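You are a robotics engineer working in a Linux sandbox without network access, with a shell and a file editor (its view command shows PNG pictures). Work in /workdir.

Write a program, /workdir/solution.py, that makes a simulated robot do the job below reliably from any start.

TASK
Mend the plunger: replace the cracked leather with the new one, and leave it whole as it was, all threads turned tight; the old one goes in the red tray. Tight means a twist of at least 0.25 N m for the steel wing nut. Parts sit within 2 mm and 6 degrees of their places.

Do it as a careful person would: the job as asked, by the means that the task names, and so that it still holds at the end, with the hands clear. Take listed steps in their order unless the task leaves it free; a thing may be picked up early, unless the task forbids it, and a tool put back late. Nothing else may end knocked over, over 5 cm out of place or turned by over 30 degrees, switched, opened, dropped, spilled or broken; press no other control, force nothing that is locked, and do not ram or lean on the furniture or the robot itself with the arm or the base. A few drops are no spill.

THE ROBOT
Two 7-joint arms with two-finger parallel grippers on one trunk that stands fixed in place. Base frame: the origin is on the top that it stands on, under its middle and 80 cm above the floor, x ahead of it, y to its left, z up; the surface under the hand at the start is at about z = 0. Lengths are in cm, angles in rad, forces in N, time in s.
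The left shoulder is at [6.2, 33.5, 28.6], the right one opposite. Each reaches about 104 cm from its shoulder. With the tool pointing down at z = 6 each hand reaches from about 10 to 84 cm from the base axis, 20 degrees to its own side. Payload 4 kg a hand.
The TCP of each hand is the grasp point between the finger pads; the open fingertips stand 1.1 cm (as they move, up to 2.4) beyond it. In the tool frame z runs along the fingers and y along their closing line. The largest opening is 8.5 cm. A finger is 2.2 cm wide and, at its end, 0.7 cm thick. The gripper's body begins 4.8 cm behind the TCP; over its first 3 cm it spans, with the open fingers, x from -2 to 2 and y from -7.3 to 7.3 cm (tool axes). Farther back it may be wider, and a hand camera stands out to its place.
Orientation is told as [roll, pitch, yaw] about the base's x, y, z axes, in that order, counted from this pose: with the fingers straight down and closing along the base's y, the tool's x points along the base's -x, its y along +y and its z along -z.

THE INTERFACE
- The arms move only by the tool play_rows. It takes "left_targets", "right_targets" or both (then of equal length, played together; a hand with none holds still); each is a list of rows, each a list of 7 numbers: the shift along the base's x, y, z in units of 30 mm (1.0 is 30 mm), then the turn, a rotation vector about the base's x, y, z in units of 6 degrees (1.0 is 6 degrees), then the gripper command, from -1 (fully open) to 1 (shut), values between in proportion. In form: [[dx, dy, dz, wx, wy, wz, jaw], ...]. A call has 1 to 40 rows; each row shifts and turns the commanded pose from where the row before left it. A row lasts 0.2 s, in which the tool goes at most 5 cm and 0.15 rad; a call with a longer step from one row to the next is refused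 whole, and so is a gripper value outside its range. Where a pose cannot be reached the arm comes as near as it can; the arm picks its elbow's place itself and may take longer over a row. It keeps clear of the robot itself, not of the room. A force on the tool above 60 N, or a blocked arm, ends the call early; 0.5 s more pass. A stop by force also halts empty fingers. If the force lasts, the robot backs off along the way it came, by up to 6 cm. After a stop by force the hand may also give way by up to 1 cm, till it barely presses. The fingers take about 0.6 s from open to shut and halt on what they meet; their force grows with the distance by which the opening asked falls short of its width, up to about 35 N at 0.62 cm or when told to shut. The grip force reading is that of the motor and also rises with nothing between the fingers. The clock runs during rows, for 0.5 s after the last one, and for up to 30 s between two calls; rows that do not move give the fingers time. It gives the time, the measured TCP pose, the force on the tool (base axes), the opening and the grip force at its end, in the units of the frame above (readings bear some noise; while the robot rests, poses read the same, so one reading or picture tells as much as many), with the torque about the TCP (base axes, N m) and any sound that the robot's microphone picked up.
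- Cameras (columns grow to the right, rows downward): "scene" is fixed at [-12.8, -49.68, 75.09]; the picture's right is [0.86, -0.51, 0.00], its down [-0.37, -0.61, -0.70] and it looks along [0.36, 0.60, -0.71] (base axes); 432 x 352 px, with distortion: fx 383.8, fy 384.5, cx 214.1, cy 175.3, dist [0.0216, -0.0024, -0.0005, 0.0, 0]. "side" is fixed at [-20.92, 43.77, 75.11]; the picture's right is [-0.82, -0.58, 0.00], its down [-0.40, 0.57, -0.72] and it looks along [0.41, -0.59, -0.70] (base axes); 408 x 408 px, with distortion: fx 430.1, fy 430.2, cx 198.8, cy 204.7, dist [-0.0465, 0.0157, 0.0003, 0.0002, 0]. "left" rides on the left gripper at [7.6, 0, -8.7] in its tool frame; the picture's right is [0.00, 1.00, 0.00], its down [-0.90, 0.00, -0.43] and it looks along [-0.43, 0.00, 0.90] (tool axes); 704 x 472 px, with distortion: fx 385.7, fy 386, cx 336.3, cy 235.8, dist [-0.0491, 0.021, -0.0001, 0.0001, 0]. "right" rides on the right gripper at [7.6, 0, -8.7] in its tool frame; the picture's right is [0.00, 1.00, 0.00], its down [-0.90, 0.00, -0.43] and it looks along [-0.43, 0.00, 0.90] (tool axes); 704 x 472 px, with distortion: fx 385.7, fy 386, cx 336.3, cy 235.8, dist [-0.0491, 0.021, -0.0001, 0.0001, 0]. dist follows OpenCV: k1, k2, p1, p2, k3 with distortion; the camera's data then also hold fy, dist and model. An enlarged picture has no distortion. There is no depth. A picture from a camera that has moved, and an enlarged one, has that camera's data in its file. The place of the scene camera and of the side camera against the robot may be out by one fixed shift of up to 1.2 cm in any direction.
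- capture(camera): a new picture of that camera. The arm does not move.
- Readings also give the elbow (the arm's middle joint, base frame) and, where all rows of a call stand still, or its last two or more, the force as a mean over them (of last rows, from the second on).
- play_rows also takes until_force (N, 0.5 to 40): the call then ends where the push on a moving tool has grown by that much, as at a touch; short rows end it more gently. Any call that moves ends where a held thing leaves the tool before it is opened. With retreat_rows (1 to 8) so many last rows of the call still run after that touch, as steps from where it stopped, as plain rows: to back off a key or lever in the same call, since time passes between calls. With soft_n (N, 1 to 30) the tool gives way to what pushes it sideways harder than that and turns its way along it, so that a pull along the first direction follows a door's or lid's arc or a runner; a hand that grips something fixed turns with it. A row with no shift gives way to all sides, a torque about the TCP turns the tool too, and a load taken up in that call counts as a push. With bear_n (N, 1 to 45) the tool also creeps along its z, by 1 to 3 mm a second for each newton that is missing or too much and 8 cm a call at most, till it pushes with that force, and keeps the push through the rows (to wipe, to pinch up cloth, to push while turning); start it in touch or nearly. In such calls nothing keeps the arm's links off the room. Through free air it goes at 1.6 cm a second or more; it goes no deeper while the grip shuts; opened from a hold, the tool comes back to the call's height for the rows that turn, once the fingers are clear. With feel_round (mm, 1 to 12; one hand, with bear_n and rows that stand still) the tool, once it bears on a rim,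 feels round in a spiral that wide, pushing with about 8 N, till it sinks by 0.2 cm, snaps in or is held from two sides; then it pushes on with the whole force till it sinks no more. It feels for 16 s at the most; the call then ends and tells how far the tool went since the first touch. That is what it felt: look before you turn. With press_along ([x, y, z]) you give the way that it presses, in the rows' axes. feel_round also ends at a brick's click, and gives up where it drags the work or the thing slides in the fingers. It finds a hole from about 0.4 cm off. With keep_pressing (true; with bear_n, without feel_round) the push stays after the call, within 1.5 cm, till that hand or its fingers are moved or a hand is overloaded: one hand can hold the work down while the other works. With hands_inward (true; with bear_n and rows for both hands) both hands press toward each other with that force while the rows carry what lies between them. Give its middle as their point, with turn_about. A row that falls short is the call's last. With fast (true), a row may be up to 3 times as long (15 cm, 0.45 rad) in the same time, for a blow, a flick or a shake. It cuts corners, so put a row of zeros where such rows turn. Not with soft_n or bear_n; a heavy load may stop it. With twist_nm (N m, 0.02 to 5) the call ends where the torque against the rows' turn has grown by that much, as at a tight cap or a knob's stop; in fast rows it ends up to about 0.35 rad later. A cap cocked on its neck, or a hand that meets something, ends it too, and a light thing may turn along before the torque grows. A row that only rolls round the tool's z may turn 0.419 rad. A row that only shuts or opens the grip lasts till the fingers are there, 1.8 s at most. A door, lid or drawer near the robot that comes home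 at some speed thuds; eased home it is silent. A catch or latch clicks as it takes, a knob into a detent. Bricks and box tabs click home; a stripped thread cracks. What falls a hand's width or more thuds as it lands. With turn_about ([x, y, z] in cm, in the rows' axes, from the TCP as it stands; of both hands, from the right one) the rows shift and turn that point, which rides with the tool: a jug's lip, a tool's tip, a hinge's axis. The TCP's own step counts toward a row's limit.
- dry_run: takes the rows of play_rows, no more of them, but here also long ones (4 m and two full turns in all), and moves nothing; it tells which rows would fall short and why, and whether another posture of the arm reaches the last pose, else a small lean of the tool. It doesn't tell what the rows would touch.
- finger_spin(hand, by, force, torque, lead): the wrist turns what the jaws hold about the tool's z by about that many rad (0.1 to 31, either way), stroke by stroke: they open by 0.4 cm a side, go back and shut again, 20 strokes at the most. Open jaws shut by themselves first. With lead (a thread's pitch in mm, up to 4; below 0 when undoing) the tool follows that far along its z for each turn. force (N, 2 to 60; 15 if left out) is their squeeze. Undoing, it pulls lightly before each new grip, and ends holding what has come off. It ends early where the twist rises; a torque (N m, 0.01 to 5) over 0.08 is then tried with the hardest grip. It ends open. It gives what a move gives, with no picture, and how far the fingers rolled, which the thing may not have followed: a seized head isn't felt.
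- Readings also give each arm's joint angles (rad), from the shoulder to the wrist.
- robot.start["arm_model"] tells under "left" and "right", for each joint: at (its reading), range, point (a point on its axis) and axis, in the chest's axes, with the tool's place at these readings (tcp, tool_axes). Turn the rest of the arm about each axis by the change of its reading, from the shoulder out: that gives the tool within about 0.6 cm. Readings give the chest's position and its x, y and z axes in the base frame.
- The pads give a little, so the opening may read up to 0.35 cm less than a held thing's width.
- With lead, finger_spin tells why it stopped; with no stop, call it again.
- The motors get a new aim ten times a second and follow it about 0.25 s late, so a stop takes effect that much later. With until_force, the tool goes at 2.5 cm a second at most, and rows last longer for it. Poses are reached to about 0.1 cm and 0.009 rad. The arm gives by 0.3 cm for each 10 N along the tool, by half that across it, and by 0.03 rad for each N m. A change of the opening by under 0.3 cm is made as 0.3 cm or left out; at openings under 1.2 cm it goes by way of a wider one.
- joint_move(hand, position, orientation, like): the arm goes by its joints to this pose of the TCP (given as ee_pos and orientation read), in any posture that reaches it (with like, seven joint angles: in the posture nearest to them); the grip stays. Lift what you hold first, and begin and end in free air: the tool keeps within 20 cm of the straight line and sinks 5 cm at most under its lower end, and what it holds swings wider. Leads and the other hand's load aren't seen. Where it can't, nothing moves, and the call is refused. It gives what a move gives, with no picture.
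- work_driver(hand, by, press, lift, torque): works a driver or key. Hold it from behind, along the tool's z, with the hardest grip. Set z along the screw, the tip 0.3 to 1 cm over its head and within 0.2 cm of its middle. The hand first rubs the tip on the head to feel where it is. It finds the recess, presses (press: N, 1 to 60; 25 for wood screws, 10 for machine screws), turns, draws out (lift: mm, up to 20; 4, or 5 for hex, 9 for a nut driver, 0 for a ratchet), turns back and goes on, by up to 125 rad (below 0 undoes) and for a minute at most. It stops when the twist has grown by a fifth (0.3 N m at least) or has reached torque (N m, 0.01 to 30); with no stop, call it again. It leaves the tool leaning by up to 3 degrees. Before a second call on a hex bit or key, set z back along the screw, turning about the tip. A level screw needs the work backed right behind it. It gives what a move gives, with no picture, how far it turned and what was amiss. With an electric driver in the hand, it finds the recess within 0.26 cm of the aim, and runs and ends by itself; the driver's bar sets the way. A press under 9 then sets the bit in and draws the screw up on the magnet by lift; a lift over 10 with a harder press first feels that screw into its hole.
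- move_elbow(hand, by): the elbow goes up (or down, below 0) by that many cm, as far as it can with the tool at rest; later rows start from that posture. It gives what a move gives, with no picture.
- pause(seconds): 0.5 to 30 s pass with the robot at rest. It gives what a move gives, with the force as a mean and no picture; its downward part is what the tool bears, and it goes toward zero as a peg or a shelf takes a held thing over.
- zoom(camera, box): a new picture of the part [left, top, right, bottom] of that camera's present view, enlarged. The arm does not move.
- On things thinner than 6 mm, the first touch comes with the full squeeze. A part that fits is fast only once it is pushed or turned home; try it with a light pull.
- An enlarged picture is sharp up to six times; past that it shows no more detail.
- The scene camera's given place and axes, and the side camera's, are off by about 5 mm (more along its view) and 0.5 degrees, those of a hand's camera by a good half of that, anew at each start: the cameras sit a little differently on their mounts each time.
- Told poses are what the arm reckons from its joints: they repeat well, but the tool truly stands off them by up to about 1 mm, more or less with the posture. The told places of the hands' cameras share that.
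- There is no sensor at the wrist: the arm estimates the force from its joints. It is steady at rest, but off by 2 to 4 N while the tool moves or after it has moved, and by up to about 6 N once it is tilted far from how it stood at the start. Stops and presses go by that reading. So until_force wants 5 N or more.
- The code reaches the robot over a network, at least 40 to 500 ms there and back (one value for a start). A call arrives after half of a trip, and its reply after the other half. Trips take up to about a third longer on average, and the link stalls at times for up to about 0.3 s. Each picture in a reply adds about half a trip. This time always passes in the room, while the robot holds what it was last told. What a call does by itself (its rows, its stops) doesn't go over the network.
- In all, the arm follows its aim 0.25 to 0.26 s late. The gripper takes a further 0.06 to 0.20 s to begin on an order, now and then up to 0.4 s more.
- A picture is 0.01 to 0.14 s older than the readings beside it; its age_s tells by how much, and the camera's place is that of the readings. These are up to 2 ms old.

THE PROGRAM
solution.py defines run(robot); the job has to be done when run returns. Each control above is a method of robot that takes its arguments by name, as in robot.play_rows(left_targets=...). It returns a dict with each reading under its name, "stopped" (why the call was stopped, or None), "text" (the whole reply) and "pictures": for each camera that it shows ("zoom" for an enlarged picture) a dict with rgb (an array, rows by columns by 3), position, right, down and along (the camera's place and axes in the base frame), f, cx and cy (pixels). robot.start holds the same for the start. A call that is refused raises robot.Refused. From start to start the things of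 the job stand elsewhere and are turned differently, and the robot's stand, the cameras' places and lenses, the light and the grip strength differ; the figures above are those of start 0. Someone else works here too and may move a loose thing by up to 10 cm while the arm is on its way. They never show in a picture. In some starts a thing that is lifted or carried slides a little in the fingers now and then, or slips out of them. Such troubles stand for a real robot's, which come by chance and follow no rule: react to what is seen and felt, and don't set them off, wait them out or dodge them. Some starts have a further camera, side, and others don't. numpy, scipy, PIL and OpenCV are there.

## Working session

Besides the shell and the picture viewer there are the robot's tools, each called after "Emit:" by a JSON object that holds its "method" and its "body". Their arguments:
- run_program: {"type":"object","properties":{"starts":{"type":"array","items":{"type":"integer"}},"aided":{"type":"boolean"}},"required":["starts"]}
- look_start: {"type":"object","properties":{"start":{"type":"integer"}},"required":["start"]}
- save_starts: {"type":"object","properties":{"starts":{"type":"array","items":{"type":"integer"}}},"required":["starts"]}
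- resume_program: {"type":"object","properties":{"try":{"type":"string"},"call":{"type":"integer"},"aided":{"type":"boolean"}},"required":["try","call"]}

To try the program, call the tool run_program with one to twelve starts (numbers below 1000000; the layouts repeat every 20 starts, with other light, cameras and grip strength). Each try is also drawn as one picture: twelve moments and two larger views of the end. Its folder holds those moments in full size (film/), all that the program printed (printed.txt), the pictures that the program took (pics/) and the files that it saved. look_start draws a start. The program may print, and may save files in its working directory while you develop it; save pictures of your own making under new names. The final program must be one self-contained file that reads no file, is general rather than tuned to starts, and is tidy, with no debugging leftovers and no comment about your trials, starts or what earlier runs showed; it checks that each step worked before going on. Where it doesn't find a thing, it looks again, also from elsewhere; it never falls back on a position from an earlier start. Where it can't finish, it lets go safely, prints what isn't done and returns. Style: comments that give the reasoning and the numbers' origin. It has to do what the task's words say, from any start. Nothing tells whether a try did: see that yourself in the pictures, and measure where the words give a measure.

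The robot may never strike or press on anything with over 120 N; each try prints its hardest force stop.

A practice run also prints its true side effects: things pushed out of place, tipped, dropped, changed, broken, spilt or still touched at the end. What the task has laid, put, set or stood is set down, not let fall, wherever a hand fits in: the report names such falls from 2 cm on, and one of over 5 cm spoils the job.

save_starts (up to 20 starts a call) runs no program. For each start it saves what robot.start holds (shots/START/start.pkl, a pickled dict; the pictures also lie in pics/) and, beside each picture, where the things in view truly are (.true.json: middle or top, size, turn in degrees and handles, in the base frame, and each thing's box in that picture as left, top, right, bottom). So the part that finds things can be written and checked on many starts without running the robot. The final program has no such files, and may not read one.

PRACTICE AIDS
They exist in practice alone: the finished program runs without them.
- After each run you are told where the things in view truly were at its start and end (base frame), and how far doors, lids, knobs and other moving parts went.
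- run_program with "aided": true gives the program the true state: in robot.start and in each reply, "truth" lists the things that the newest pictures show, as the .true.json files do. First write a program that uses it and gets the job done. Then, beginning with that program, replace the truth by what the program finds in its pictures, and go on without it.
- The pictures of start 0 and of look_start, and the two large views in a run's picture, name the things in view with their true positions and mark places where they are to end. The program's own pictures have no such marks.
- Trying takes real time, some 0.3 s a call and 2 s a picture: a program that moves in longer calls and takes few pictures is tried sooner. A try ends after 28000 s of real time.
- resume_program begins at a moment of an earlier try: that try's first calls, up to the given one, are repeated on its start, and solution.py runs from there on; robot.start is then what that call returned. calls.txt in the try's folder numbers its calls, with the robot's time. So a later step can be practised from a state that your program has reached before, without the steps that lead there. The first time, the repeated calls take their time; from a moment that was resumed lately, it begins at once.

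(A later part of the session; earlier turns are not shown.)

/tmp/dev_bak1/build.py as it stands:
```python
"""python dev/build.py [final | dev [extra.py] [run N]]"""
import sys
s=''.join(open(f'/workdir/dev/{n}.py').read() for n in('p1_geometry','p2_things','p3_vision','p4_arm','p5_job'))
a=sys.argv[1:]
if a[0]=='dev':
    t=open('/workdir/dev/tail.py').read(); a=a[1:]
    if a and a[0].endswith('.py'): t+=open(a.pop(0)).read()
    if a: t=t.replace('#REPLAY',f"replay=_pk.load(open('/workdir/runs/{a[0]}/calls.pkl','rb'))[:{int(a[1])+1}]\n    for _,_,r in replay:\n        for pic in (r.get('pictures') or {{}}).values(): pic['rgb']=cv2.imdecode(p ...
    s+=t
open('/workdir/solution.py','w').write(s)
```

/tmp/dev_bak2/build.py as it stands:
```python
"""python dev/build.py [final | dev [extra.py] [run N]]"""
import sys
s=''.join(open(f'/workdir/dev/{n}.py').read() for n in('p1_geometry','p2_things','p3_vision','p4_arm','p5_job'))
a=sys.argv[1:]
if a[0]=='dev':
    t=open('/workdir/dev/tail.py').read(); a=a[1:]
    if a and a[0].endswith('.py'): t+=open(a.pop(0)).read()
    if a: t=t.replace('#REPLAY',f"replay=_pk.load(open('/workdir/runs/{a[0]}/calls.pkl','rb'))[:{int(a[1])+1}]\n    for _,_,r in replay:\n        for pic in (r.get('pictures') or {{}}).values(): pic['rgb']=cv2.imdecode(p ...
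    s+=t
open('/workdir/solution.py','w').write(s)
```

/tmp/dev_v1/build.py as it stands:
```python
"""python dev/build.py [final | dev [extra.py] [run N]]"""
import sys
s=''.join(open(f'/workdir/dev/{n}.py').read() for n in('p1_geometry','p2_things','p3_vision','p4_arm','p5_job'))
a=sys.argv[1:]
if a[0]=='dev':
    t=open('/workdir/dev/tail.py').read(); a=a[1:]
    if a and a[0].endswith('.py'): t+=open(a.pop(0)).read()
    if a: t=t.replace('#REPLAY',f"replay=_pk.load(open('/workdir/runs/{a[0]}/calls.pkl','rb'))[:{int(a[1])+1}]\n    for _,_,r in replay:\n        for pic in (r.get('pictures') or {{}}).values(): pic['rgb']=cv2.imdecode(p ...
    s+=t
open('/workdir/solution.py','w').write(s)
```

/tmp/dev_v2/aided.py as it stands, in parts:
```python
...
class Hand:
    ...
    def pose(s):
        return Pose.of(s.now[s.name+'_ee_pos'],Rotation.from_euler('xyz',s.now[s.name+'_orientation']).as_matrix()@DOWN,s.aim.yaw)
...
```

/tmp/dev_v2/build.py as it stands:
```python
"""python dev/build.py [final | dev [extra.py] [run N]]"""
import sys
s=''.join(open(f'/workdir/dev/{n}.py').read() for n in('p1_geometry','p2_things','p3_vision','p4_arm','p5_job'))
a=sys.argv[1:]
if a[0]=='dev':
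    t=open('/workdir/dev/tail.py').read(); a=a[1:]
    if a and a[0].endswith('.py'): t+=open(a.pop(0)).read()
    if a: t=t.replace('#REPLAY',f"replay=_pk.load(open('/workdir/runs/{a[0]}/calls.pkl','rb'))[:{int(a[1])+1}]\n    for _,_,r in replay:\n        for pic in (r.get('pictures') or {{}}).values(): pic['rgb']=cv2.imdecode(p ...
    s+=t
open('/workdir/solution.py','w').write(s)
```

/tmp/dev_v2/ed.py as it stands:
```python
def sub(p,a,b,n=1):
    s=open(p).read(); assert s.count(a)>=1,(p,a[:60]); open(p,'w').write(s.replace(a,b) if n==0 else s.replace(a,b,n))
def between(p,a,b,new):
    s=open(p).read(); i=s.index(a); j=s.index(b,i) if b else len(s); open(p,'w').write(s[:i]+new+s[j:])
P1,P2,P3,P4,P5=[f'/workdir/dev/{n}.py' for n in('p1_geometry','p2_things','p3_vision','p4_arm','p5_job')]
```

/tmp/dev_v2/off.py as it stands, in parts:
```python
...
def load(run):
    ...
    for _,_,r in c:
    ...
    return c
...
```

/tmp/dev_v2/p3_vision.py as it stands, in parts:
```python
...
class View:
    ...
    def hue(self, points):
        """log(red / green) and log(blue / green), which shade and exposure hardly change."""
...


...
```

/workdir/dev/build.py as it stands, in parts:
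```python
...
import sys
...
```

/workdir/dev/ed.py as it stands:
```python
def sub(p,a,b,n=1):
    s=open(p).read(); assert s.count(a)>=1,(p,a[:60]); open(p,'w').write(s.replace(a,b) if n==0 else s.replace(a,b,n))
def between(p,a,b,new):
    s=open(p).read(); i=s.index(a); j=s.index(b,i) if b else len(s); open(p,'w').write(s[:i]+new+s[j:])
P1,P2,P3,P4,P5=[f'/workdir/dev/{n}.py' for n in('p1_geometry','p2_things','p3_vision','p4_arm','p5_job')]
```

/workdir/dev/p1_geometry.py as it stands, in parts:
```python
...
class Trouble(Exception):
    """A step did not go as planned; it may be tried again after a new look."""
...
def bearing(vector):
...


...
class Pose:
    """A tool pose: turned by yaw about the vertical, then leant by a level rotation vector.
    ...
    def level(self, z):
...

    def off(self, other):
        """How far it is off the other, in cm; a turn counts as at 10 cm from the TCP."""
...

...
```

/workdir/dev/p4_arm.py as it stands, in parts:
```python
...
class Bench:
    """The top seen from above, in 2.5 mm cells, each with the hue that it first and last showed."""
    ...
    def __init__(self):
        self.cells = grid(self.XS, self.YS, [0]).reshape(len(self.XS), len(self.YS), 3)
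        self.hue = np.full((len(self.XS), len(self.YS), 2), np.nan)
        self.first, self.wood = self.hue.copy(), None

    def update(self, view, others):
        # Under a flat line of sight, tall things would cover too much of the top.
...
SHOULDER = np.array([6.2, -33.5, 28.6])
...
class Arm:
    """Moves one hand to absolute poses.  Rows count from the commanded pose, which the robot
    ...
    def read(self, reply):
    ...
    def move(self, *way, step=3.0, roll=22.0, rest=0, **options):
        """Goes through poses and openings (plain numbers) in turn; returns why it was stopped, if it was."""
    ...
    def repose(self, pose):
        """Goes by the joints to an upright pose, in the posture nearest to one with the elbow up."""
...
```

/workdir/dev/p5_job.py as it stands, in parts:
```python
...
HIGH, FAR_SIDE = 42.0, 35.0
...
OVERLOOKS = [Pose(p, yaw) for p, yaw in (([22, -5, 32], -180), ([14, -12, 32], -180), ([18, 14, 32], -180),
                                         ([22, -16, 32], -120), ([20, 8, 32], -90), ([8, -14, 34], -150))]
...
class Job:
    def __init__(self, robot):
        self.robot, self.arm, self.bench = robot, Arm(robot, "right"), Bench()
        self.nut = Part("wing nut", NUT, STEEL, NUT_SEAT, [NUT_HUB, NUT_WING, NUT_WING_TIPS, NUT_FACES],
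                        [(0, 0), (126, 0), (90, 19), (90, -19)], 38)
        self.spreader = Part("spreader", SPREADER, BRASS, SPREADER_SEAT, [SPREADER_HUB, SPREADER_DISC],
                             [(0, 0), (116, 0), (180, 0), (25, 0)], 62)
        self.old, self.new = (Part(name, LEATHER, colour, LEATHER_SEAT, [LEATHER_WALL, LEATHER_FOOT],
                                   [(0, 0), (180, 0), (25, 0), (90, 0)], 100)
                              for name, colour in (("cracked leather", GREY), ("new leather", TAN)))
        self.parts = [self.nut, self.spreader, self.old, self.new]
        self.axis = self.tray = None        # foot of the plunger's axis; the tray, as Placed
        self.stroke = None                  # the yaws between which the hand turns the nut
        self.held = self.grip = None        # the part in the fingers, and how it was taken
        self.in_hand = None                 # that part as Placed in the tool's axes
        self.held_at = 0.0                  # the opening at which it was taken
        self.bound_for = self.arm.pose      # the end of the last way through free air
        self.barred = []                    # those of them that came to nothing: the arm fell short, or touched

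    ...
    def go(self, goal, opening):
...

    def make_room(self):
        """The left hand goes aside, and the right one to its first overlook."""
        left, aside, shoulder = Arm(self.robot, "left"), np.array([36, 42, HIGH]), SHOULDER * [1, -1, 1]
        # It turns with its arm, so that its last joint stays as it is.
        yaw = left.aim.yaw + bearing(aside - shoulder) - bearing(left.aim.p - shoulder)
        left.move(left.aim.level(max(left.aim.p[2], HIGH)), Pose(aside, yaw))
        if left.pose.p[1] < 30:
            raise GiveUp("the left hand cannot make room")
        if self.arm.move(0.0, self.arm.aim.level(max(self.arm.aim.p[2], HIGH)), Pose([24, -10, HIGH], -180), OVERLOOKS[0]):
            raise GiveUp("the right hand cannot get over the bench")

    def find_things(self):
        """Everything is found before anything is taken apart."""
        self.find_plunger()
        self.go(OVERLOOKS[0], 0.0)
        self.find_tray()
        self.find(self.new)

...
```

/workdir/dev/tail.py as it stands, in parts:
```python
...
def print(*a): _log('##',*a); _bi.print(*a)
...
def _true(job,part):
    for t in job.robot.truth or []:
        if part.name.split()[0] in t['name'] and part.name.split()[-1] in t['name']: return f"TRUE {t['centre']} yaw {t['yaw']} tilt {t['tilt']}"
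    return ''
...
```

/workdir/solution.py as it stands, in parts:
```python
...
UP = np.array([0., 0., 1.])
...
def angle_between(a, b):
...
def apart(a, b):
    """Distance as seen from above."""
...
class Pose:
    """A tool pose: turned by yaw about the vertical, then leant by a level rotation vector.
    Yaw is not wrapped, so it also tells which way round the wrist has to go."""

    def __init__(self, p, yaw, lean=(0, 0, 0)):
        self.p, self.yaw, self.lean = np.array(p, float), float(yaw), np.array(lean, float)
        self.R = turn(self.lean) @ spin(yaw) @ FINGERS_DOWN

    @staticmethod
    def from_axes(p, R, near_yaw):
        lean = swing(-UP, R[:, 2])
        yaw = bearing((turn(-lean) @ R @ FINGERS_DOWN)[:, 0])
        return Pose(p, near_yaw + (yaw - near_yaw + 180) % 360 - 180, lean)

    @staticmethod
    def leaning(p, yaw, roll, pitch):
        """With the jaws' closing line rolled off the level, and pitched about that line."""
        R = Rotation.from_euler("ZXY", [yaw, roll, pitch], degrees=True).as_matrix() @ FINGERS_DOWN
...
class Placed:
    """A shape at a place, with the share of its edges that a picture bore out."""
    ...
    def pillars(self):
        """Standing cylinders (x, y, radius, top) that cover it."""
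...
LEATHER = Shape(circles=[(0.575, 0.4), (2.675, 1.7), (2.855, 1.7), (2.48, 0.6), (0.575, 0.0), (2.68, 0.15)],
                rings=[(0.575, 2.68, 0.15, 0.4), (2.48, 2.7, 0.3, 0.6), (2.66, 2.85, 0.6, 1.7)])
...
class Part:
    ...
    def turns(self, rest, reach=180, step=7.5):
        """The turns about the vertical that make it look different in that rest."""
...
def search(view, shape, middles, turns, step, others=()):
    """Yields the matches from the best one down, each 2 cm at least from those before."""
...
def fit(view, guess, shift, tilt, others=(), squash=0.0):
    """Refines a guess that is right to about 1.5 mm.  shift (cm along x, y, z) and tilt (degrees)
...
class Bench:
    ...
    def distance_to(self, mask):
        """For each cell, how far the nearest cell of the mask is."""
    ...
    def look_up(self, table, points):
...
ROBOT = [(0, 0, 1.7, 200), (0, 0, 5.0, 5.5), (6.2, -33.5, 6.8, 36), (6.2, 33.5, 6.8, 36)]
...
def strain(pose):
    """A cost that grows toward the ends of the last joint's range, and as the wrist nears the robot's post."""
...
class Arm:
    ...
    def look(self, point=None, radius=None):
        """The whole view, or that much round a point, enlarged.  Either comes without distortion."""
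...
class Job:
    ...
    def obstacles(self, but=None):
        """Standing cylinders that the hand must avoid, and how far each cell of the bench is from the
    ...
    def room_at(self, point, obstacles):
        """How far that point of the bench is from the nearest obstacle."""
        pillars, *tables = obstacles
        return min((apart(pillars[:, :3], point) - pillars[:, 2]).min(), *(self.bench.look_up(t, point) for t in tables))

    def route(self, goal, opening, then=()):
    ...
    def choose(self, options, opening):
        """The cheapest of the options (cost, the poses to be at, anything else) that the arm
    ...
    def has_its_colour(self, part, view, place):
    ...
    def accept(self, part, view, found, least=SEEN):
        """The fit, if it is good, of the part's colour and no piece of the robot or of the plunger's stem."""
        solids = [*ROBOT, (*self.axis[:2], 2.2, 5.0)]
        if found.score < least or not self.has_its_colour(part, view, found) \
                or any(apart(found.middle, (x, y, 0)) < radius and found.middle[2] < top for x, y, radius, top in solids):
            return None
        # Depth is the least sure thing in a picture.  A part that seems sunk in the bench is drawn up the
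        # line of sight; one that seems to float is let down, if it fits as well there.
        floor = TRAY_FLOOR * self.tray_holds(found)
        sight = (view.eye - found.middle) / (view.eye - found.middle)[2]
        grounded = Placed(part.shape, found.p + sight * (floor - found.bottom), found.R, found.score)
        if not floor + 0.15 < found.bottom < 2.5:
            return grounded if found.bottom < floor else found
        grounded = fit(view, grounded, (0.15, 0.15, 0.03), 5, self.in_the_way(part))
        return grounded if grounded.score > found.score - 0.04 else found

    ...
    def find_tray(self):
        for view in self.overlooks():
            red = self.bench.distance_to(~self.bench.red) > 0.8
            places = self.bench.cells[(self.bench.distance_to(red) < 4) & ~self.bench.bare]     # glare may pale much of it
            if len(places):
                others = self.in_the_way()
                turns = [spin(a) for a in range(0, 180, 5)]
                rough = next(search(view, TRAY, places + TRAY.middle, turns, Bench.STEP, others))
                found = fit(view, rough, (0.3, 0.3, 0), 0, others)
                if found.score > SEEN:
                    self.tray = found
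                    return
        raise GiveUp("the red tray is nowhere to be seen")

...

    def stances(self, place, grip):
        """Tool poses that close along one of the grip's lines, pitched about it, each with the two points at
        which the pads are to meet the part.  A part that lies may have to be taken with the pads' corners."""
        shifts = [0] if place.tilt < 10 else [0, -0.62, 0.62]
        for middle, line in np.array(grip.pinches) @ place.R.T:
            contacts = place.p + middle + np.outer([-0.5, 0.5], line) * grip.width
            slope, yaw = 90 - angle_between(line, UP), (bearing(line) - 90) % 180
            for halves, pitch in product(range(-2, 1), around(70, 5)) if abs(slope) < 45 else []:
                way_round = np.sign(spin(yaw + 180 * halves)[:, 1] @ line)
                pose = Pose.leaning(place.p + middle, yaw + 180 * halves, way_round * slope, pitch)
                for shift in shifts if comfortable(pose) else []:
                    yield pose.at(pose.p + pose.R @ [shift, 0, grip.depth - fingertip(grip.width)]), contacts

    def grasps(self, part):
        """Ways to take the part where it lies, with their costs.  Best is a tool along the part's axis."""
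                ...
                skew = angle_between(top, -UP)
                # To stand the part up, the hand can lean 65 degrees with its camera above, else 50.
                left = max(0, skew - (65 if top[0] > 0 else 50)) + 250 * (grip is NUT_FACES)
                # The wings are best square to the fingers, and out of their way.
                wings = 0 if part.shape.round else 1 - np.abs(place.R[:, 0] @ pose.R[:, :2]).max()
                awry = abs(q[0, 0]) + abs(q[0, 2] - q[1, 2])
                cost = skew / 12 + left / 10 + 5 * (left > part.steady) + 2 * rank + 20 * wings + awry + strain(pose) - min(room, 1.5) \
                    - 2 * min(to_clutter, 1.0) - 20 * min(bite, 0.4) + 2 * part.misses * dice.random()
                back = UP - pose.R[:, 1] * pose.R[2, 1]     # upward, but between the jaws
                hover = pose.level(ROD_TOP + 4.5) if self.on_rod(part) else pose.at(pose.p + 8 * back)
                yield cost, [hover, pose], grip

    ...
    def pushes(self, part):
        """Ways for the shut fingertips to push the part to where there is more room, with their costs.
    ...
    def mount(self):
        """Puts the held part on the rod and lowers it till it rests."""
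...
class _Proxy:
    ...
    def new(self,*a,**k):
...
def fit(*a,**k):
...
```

View /workdir/runs/043_start119/film.png

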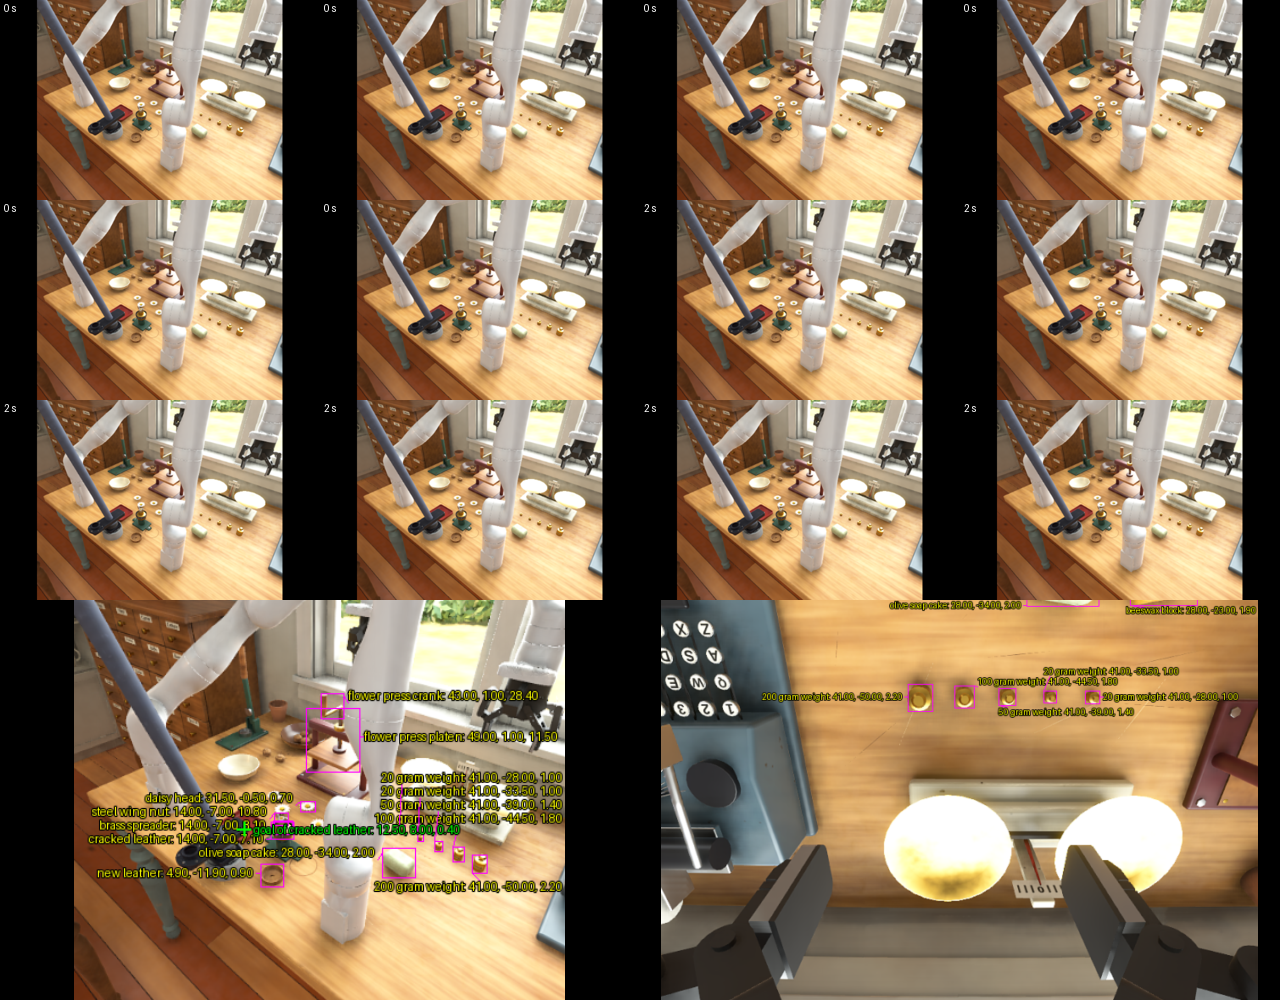

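Emit:
{"method": "save_starts", "body": {"starts": [900,901,902,903,904,905,906,907,908,909,910,911,912,913,914,915,916,917,918,919]}}

```text
shots/900: start.pkl, pics/000_scene.true.json, pics/000_right.true.json, pics/000_left.true.json, pics/000_side.true.json
shots/901: start.pkl, pics/000_scene.true.json, pics/000_right.true.json, pics/000_left.true.json, pics/000_side.true.json
shots/902: start.pkl, pics/000_scene.true.json, pics/000_right.true.json, pics/000_left.true.json, pics/000_side.true.json
shots/903: start.pkl, pics/000_scene.true.json, pics/000_right.true.json, pics/000_left.true.json, pics/000_side.true.json
shots/904: start.pkl, pics/000_scene.true.json, pics/000_right.true.json, pics/000_left.true.json, pics/000_side.true.json
shots/905: start.pkl, pics/000_scene.true.json, pics/000_right.true.json, pics/000_left.true.json, pics/000_side.true.json
shots/906: start.pkl, pics/000_scene.true.json, pics/000_right.true.json, pics/000_left.true.json, pics/000_side.true.json
shots/907: start.pkl, pics/000_scene.true.json, pics/000_right.true.json, pics/000_left.true.json, pics/000_side.true.json
shots/908: start.pkl, pics/000_scene.true.json, pics/000_right.true.json, pics/000_left.true.json, pics/000_side.true.json
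shots/909: start.pkl, pics/000_scene.true.json, pics/000_right.true.json, pics/000_left.true.json, pics/000_side.true.json
shots/910: start.pkl, pics/000_scene.true.json, pics/000_right.true.json, pics/000_left.true.json, pics/000_side.true.json
shots/911: start.pkl, pics/000_scene.true.json, pics/000_right.true.json, pics/000_left.true.json, pics/000_side.true.json
shots/912: start.pkl, pics/000_scene.true.json, pics/000_right.true.json, pics/000_left.true.json, pics/000_side.true.json
shots/913: start.pkl, pics/000_scene.true.json, pics/000_right.true.json, pics/000_left.true.json, pics/000_side.true.json
shots/914: start.pkl, pics/000_scene.true.json, pics/000_right.true.json, pics/000_left.true.json, pics/000_side.true.json
shots/915: start.pkl, pics/000_scene.true.json, pics/000_right.true.json, pics/000_left.true.json, pics/000_side.true.json
shots/916: start.pkl, pics/000_scene.true.json, pics/000_right.true.json, pics/000_left.true.json, pics/000_side.true.json
shots/917: start.pkl, pics/000_scene.true.json, pics/000_right.true.json, pics/000_left.true.json, pics/000_side.true.json
shots/918: start.pkl, pics/000_scene.true.json, pics/000_right.true.json, pics/000_left.true.json, pics/000_side.true.json
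shots/919: start.pkl, pics/000_scene.true.json, pics/000_right.true.json, pics/000_left.true.json, pics/000_side.true.json
```

```bash
cd /workdir && python - <<'E'
import pickle,numpy as np,glob,os
for n in sorted(map(int,os.listdir('shots')),key=lambda n:(n%20,n)):
    s=pickle.load(open(f'shots/{n}/start.pkl','rb'))
    print(n,np.round(s['left_ee_pos']).astype(int),'%.1f'%s['left_joint angles'][6],np.round(s['right_ee_pos']).astype(int),'%.1f'%s['right_joint angles'][6],end=' | ' if n<20 else '\n')
E
```

```text
0 [37  8 35] 2.4 [ 42 -19  31] 2.4 | 900 [44 14 32] 2.5 [ 41 -20  34] 2.5
1 [37  8 35] 2.4 [ 34 -30  35] 2.3 | 901 [54  8 30] 2.5 [ 42 -35  33] 2.4
2 [41 20 32] 2.6 [ 36 -12  40] 2.5 | 902 [33 18 38] 2.6 [ 35 -14  39] 2.5
3 [37  8 34] 2.4 [ 39 -25  38] 2.4 | 903 [43 15 32] 2.5 [ 49 -23  30] 2.5
4 [44 13 34] 2.5 [ 40 -22  37] 2.5 | 904 [43 17 31] 2.5 [ 41 -21  37] 2.5
5 [46  5 40] 2.5 [ 42 -35  31] 2.4 | 905 [36 10 37] 2.4 [ 36 -28  36] 2.3
6 [42 18 30] 2.5 [ 47 -27  35] 2.4 | 906 [42 18 33] 2.6 [ 42 -18  36] 2.5
7 [44 12 30] 2.4 [ 41 -20  34] 2.5 | 907 [36 10 39] 2.5 [ 47 -27  35] 2.4
8 [39 25 37] 2.1 [ 45 -10  30] 2.4 | 908 [46 29 33] 2.8 [37 -7 40] 2.5
9 [45  8 34] 2.4 [ 31 -22  40] 2.6 | 909 [36 10 40] 2.5 [ 40 -23  39] 2.4
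10 [36 10 37] 2.4 [ 46 -28  30] 2.5 | 910 [44 12 34] 2.5 [ 48 -25  31] 2.4
11 [37  9 35] 2.4 [ 47 -28  32] 2.5 | 911 [45  8 39] 2.5 [ 36 -28  33] 2.3
12 [39 25 35] 2.3 [37 -4 35] 2.4 | 912 [32 20 40] 2.7 [54 -9 30] 2.5
13 [54  0 33] 2.5 [ 41 -44  37] -2.5 | 913 [54 -1 32] 2.4 [ 41 -48  31] -2.6
14 [45 30 34] 2.5 [ 36 -12  36] 2.5 | 914 [52 40 34] -2.7 [37 -8 37] 2.4
15 [47 51 34] -2.5 [38 -1 35] 2.4 | 915 [45 42 32] -2.8 [38 -3 32] 2.4
16 [45  8 33] 2.5 [ 37 -27  33] 2.3 | 916 [45  7 38] 2.5 [ 37 -28  39] 2.4
17 [46 -3 40] 2.4 [ 43 -62  31] -2.3 | 917 [46 -5 40] 2.4 [ 38 -45  37] -2.7
18 [41 35 37] 2.6 [37 -3 39] 2.4 | 918 [46 42 40] -2.7 [38 -1 39] 2.4
19 [46  4 38] 2.5 [ 41 -44  31] -2.3 | 919 [54 -1 30] 2.5 [ 33 -32  38] 2.5
```

```bash
cd /workdir && python - <<'E'
exec(open('dev/ed.py').read())
between(P5,"    def make_room(self","    def find_things(",'''    def make_room(self):
        """The left hand goes aside, and the right one to its first overlook."""
        left, right = self.left, self.arm
        for arm in (left, right):
            arm.move(arm.aim.level(max(arm.aim.p[2], HIGH)))        # far out, it can only rise part of the way
        # The left hand turns with its arm, and 45 degrees away from the end of its last joint.
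        aside, shoulder = np.array([36, 42, HIGH]), SHOULDER * [1, -1, 1]
        yaw = left.aim.yaw + bearing(aside - shoulder) - bearing(left.aim.p - shoulder) - 45 * np.sign(left.joints[6])
        left.move(Pose(aside, yaw))
        if left.pose.p[1] < 30:
            raise Trouble("the left hand cannot make room")
        if right.move(0.0, Pose([24, -10, HIGH], -180)):
            right.repose(Pose([22, -10, HIGH], -90))
        self.go(OVERLOOKS[0], 0.0)

''')
sub(P5,'''        self.robot, self.arm, self.bench = robot, Arm(robot, "right"), Bench()''','''        self.arm, self.left, self.bench = Arm(robot, "right"), Arm(robot, "left"), Bench()''')
sub('/workdir/dev/tail.py',"job.robot.truth","job.arm.robot.truth")
import pickle,os
L=[]
for n in sorted(map(int,os.listdir('shots'))):
    s=pickle.load(open(f'shots/{n}/start.pkl','rb')); L.append((n,[(h,s[h+'_ee_pos'],s[h+'_joint angles']) for h in('right','left')]))
open('dev/x.py','w').write(f'''
_L={L!r}
def _run(robot):
    first=robot.start; job=Job(robot); job.make_room(); ok=[]
    for n,hands in _L:
        job.arm.move(job.arm.aim.level(HIGH)); r=None
        for h,p,q in hands:
            for _ in range(8):
                try: r=robot.joint_move(hand=h,position=[p[0],p[1],max(p[2],37)],orientation=[0,0,0],like=q); break
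                except robot.Refused: pass
            else: print(n,h,'not set up')
        d=max(np.abs(np.array(r[h+'_joint angles'])-q).max() for h,p,q in hands)
        r=dict(r); r['pictures']={{h:dict(first['pictures'][h]) for h in('left','right')}}; robot.start=r; c=len(_CALLS)
        job=Job(robot)
        try: job.make_room(); ok.append((n,len(_CALLS)-c,round(d,1))) if job.arm.pose.off(OVERLOOKS[0])<.5 and abs(job.arm.joints[4])<1 else print(n,'odd',job.arm.joints)
        except Trouble as w: print(n,w)
    print(len(ok),'ok; most calls',max(o[1] for o in ok),'setup off',sorted(o[2] for o in ok)[-5:])
''')
E
grep -n "self.robot" dev/p5_job.py; grep -n "Bench.bare\|self.covered" dev/p4_arm.py; python dev/build.py dev dev/x.py
```

```text
25:        self.covered = ~(self.bare | np.isnan(self.hue[..., 0]))
```

```bash
cd /workdir && python - <<'E'
exec(open('dev/ed.py').read())
sub(P4,'''        self.first, self.wood = self.hue.copy(), None
''','''        self.first, self.wood = self.hue.copy(), None
        self.bare = self.first_bare = self.red = self.covered = np.zeros(self.hue.shape[:2], bool)
''')
E
python dev/build.py dev dev/x.py
```

```text
(no output)
```

Emit:
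{"method": "run_program", "body": {"starts": [119], "aided": true}}

```text
start 119: the program ran to its end; ended at 1370 s after 366 calls; force stops 0; side effects: none; picture: runs/045_start119/film.png
truly, at the start (base frame, cm): new leather middle [4.9, -11.9, 0.9], turned 128.0 degrees; brass spreader middle [14.0, -7.0, 8.1], turned -90.0 degrees; steel wing nut middle [14.0, -7.0, 10.8], turned -90.0 degrees; cracked leather middle [14.0, -7.0, 7.1], turned -90.0 degrees; scrap tray top [12.5, 8.0, 0.4], turned -90.0 degrees; flower press crank middle [43.0, 1.0, 28.4], turned to 0.0 degrees (shut 0.0, open 1800.0); flower press platen middle [49.0, 1.0, 11.5], slid to 0.0 (shut 0.0, open 8.6); 200 gram weight middle [41.0, -50.0, 2.2], turned -90.0 degrees; 100 gram weight middle [41.0, -44.5, 1.8], turned -90.0 degrees; 50 gram weight middle [41.0, -39.0, 1.4], turned -90.0 degrees; daisy head middle [31.5, -0.5, 0.7], turned -10.0 degrees; 20 gram weight middle [41.0, -33.5, 1.0], turned -90.0 degrees; olive soap cake middle [28.0, -34.0, 2.0], turned -98.0 degrees; 20 gram weight middle [41.0, -28.0, 1.0], turned -90.0 degrees; daisy head middle [27.0, -8.5, 0.7], turned 30.0 degrees; daisy head middle [29.0, 11.0, 0.7], turned -90.0 degrees
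truly, at the end (base frame, cm): new leather middle [4.9, -11.9, 0.9], turned 128.0 degrees; brass spreader middle [14.0, -7.0, 8.1], turned -90.0 degrees; steel wing nut middle [14.0, -7.0, 10.8], turned -90.0 degrees; cracked leather middle [14.0, -7.0, 7.1], turned -90.0 degrees; scrap tray top [12.5, 8.0, 0.4], turned -90.0 degrees; flower press crank middle [43.0, 1.0, 28.4], turned to 0.0 degrees (shut 0.0, open 1800.0); nutcracker lever middle [53.8, 49.0, 20.8], turned to -0.0 degrees (shut 0.0, open 93.0); daisy head middle [27.0, -8.5, 0.7], turned 30.0 degrees; daisy head middle [25.5, 4.5, 0.7], turned -50.0 degrees; daisy head middle [31.5, -0.5, 0.7], turned -10.0 degrees; flower press platen middle [49.0, 1.0, 11.5], slid to 0.0 (shut 0.0, open 8.6); red tray middle [12.5, 8.0, 0.9], turned -90.0 degrees; beeswax block middle [28.0, -23.0, 1.9], turned -80.0 degrees; daisy head middle [29.0, 11.0, 0.7], turned -90.0 degrees; olive soap cake middle [28.0, -34.0, 2.0], turned -98.0 degrees; kernel dish middle [31.0, 30.0, 2.1], turned -90.0 degrees
truly, parts that move: flower press crank turns from 0 (shut) to 1800 (open) degrees: 0 at the start, 0 to 0 on the way, 0 at the end; flower press platen slides from 0 (shut) to 86 (open) mm: 0 at the start, 0 to 0 on the way, 0 at the end; nutcracker lever turns from 0 (shut) to 93 (open) degrees: 0 at the start, 0 to 0 on the way, -0 at the end
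40 ok; most calls 6 setup off [np.float64(0.2), np.float64(0.2), np.float64(0.2), np.float64(0.3), np.float64(0.3)]
```

```bash
cd /workdir && python dev/build.py final && awk 'length>118 {print FILENAME": "FNR": "$0}' dev/p*.py; python - <<'E'
import ast,re,collections
s=open('/workdir/solution.py').read(); t=ast.parse(s)
words=collections.Counter(re.findall(r'[A-Za-z_]\w*',re.sub(r'#.*','',s)))
defs={n.name for n in ast.walk(t) if isinstance(n,(ast.FunctionDef,ast.ClassDef))}|{n.id for n in ast.walk(t) if isinstance(n,ast.Name) and isinstance(n.ctx,ast.Store)}|{n.attr for n in ast.walk(t) if isinstance(n,ast.Attribute) and isinstance(n.ctx,ast.Store)}
print('once:',[d for d in defs if words[d]==1])
for f in ast.walk(t):
    if isinstance(f,ast.FunctionDef):
        st={n.id for n in ast.walk(f) if isinstance(n,ast.Name) and isinstance(n.ctx,ast.Store)}|{a.arg for a in f.args.args}; ld={n.id for n in ast.walk(f) if isinstance(n,ast.Name) and isinstance(n.ctx,ast.Load)}
        if st-ld-{'_'}: print(f.name,st-ld-{'_'})
E
```

```text
dev/p5_job.py: 96:         return min((apart(pillars[:, :3], point) - pillars[:, 2]).min(), *(self.bench.look_up(t, point) for t in tables))
dev/p5_job.py: 236:                 or any(apart(found.middle, (x, y, 0)) < radius and found.middle[2] < top for x, y, radius, top in solids):
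dev/p5_job.py: 252:         rough = next(search(view, part.shape, middles, part.turns(guess.R, 90 if guess.tilt < 10 else 15), 0.1, others))
dev/p5_job.py: 289:         guesses = [expected] + [next(search(view, part.shape, middles, turns, 0.1, others)) for turns in (swung, spun)]
dev/p5_job.py: 347:             places = self.bench.cells[(self.bench.distance_to(red) < 4) & ~self.bench.bare]     # glare may pale much of it
dev/p5_job.py: 359:         """Finds its circles among all that is not wood, then goes round it to learn its axis and the camera's mount."""
dev/p5_job.py: 368:             beside, views = self.axis + self.axis / np.linalg.norm(self.axis), [self.arm.look(self.axis + UP * 9, 4.5)]
dev/p5_job.py: 447:                 cost = skew / 12 + left / 10 + 5 * (left > part.steady) + 2 * rank + 20 * wings + awry + strain(pose) - min(room, 1.5) \
once: ['run']
stances {'self'}
```

```bash
cd /workdir && python - <<'E'
exec(open('dev/ed.py').read())
sub(P5,'''        pillars, *tables = obstacles
        return min((apart(pillars[:, :3], point) - pillars[:, 2]).min(), *(self.bench.look_up(t, point) for t in tables))
''','''        pillars, to_plate, to_clutter = obstacles
        return min((apart(pillars[:, :3], point) - pillars[:, 2]).min(),
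                   self.bench.look_up(to_plate, point), self.bench.look_up(to_clutter, point))
''')
between(P5,"        solids = [*ROBOT","        # Depth is the least",'''        in_solid = any(apart(found.middle, (x, y, 0)) < radius and found.middle[2] < top
                       for x, y, radius, top in [*ROBOT, (*self.axis[:2], 2.2, 5.0)])
        if found.score < least or in_solid or not self.has_its_colour(part, view, found):
            return None
''')
sub(P5,'''        rough = next(search(view, part.shape, middles, part.turns(guess.R, 90 if guess.tilt < 10 else 15), 0.1, others))
''','''        turns = part.turns(guess.R, 90 if guess.tilt < 10 else 15)
        rough = next(search(view, part.shape, middles, turns, 0.1, others))
''')
sub(P5,'''        guesses = [expected] + [next(search(view, part.shape, middles, turns, 0.1, others)) for turns in (swung, spun)]
        found = max((fit(view, guess, (0.15, 0.15, 0.15), 2.5, others, squash=0.06 if part.shape is LEATHER else 0)
                     for guess in guesses), key=lambda place: place.score)
''','''        guesses = [next(search(view, part.shape, middles, turns, 0.1, others)) for turns in (swung, spun)]
        squash = 0.06 if part.shape is LEATHER else 0
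        found = max((fit(view, guess, (0.15, 0.15, 0.15), 2.5, others, squash) for guess in [expected, *guesses]),
                    key=lambda place: place.score)
''')
sub(P5,'''            red = self.bench.distance_to(~self.bench.red) > 0.8
            places = self.bench.cells[(self.bench.distance_to(red) < 4) & ~self.bench.bare]     # glare may pale much of it
''','''            # Glare may pale much of it, so its middle is sought up to 4 cm from any broad patch of red.
            red = self.bench.distance_to(~self.bench.red) > 0.8
            places = self.bench.cells[(self.bench.distance_to(red) < 4) & ~self.bench.bare]
''')
sub(P5,'''"""Finds its circles among all that is not wood, then goes round it to learn its axis and the camera's mount."""''','''"""Finds its circles among all that is not wood, then goes round it to learn its axis
        and the camera's mount."""''')
sub(P5,'''            beside, views = self.axis + self.axis / np.linalg.norm(self.axis), [self.arm.look(self.axis + UP * 9, 4.5)]
''','''            beside = self.axis + self.axis / np.linalg.norm(self.axis)
            views = [self.arm.look(self.axis + UP * 9, 4.5)]
''')
between(P5,"                cost = skew / 12 + left / 10","                back = UP - pose.R",'''                cost = skew / 12 + left / 10 + 5 * (left > part.steady) + 2 * rank + 20 * wings + awry \\
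                    + strain(pose) - min(room, 1.5) - 2 * min(to_clutter, 1.0) - 20 * min(bite, 0.4) \\
                    + 2 * part.misses * dice.random()
''')
sub(P5,"    def stances(self, place, grip):","    @staticmethod\n    def stances(place, grip):")
E
python dev/build.py final && awk 'length>118' solution.py | wc -l; cat > dev/x.py <<'E'
def _run(robot):
    job=Job(robot); job.make_room(); job.find_things(); job.go(Pose([14,8,14],-120),7.0)
    job.spreader.place=job.old.place=None; job.bench.covered[apart(job.bench.cells,job.new.place.p)<4]=False
    for x in range(27,-8,-4):
        row=''
        for y in range(-4,-35,-3):
            job.new.place=P=Placed(LEATHER,[x,y,0]); ob=job.obstacles(but=job.new)
            if job.room_at(P.p,ob)<2.2: row+='   #'; continue
            try: w,(h,p),g=job.choose(job.grasps(job.new),7.0); row+='%4d'%angle_between(p.R[:,2],-UP)
            except Trouble:
                try: job.choose(job.pushes(job.new),0.0); row+='   p'
                except Trouble: row+='   X'
        print('%3d'%x,row)
E
python dev/build.py dev dev/x.py
```

```text
0
```

Emit:
{"method": "run_program", "body": {"starts": [1], "aided": true}}

```text
start 1: the program ran to its end; ended at 160 s after 184 calls; force stops 0; side effects: none; picture: runs/046_start1/film.png
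truly, at the start (base frame, cm): new leather middle [2.5, -20.1, 0.9], turned 116.0 degrees; brass spreader middle [14.0, -2.0, 8.1], turned -90.0 degrees; steel wing nut middle [14.0, -2.0, 10.8], turned -90.0 degrees; cracked leather middle [14.0, -2.0, 7.1], turned -90.0 degrees; scrap tray top [12.5, 13.0, 0.4], turned -90.0 degrees; flower press crank middle [43.0, 6.0, 28.4], turned to 0.0 degrees (shut 0.0, open 1800.0); flower press platen middle [49.0, 6.0, 11.5], slid to 0.0 (shut 0.0, open 8.6); olive soap cake middle [28.0, -29.0, 2.0], turned -98.0 degrees; 50 gram weight middle [41.0, -34.0, 1.4], turned -90.0 degrees; daisy head middle [31.5, 4.5, 0.7], turned -10.0 degrees; 20 gram weight middle [41.0, -28.5, 1.0], turned -90.0 degrees; 100 gram weight middle [41.0, -39.5, 1.8], turned -90.0 degrees; 20 gram weight middle [41.0, -23.0, 1.0], turned -90.0 degrees; daisy head middle [29.0, 16.0, 0.7], turned -90.0 degrees; beeswax block middle [28.0, -18.0, 1.9], turned -80.0 degrees; daisy head middle [25.5, 9.5, 0.7], turned -50.0 degrees
truly, at the end (base frame, cm): new leather middle [2.5, -20.1, 0.9], turned 116.0 degrees; brass spreader middle [14.0, -2.0, 8.1], turned -90.0 degrees; steel wing nut middle [14.0, -2.0, 10.8], turned -90.0 degrees; cracked leather middle [14.0, -2.0, 7.1], turned -90.0 degrees; scrap tray top [12.5, 13.0, 0.4], turned -90.0 degrees; red tray middle [12.5, 13.0, 0.9], turned -90.0 degrees; daisy head middle [25.5, 9.5, 0.7], turned -50.0 degrees; daisy head middle [29.0, 16.0, 0.7], turned -90.0 degrees; daisy head middle [27.0, -3.5, 0.7], turned 30.0 degrees; daisy head middle [31.5, 4.5, 0.7], turned -10.0 degrees; nutcracker lever middle [53.8, 54.0, 20.8], turned to 0.0 degrees (shut 0.0, open 93.0); beeswax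 block middle [28.0, -18.0, 1.9], turned -80.0 degrees; flower press crank middle [43.0, 6.0, 28.4], turned to 0.0 degrees (shut 0.0, open 1800.0); kernel dish middle [31.0, 35.0, 2.1], turned -90.0 degrees; flower press platen middle [49.0, 6.0, 11.5], slid to 0.0 (shut 0.0, open 8.6); walnut middle [46.0, 30.0, 1.4], turned 110.0 degrees
truly, parts that move: flower press crank turns from 0 (shut) to 1800 (open) degrees: 0 at the start, 0 to 0 on the way, 0 at the end; flower press platen slides from 0 (shut) to 86 (open) mm: 0 at the start, 0 to 0 on the way, 0 at the end; nutcracker lever turns from 0 (shut) to 93 (open) degrees: 0 at the start, 0 to 0 on the way, 0 at the end
 27    0   0   0   0   0   0   4  15  29  20  29
 23    0   0   0   0   4   9   9  20  20  29  29
 19    #   4   0   4   9  15  20  20  34  29  39
 15    #   #   4   9  15  20  24  29  35  34   #
 11    #   #   4   9  15  20  24  35   #   #   #
  7    9   0   4   9  15  24  29   #   #   #   #
  3    #   p   4  15  20  24  29  34   #   #   #
 -1    #   #  29  15  20  20  24  29  34   #   #
 -5    #   p   0   9  15  15  20  24  24  29  34
```

```bash
cd /workdir && python dev/build.py final && cp solution.py /tmp/solution_047.py && rm -rf /tmp/dev_bak3 && cp -r dev /tmp/dev_bak3 && md5sum solution.py
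```

```text
cd5ba17893610e22ec632ce66ec01d47  solution.py
```

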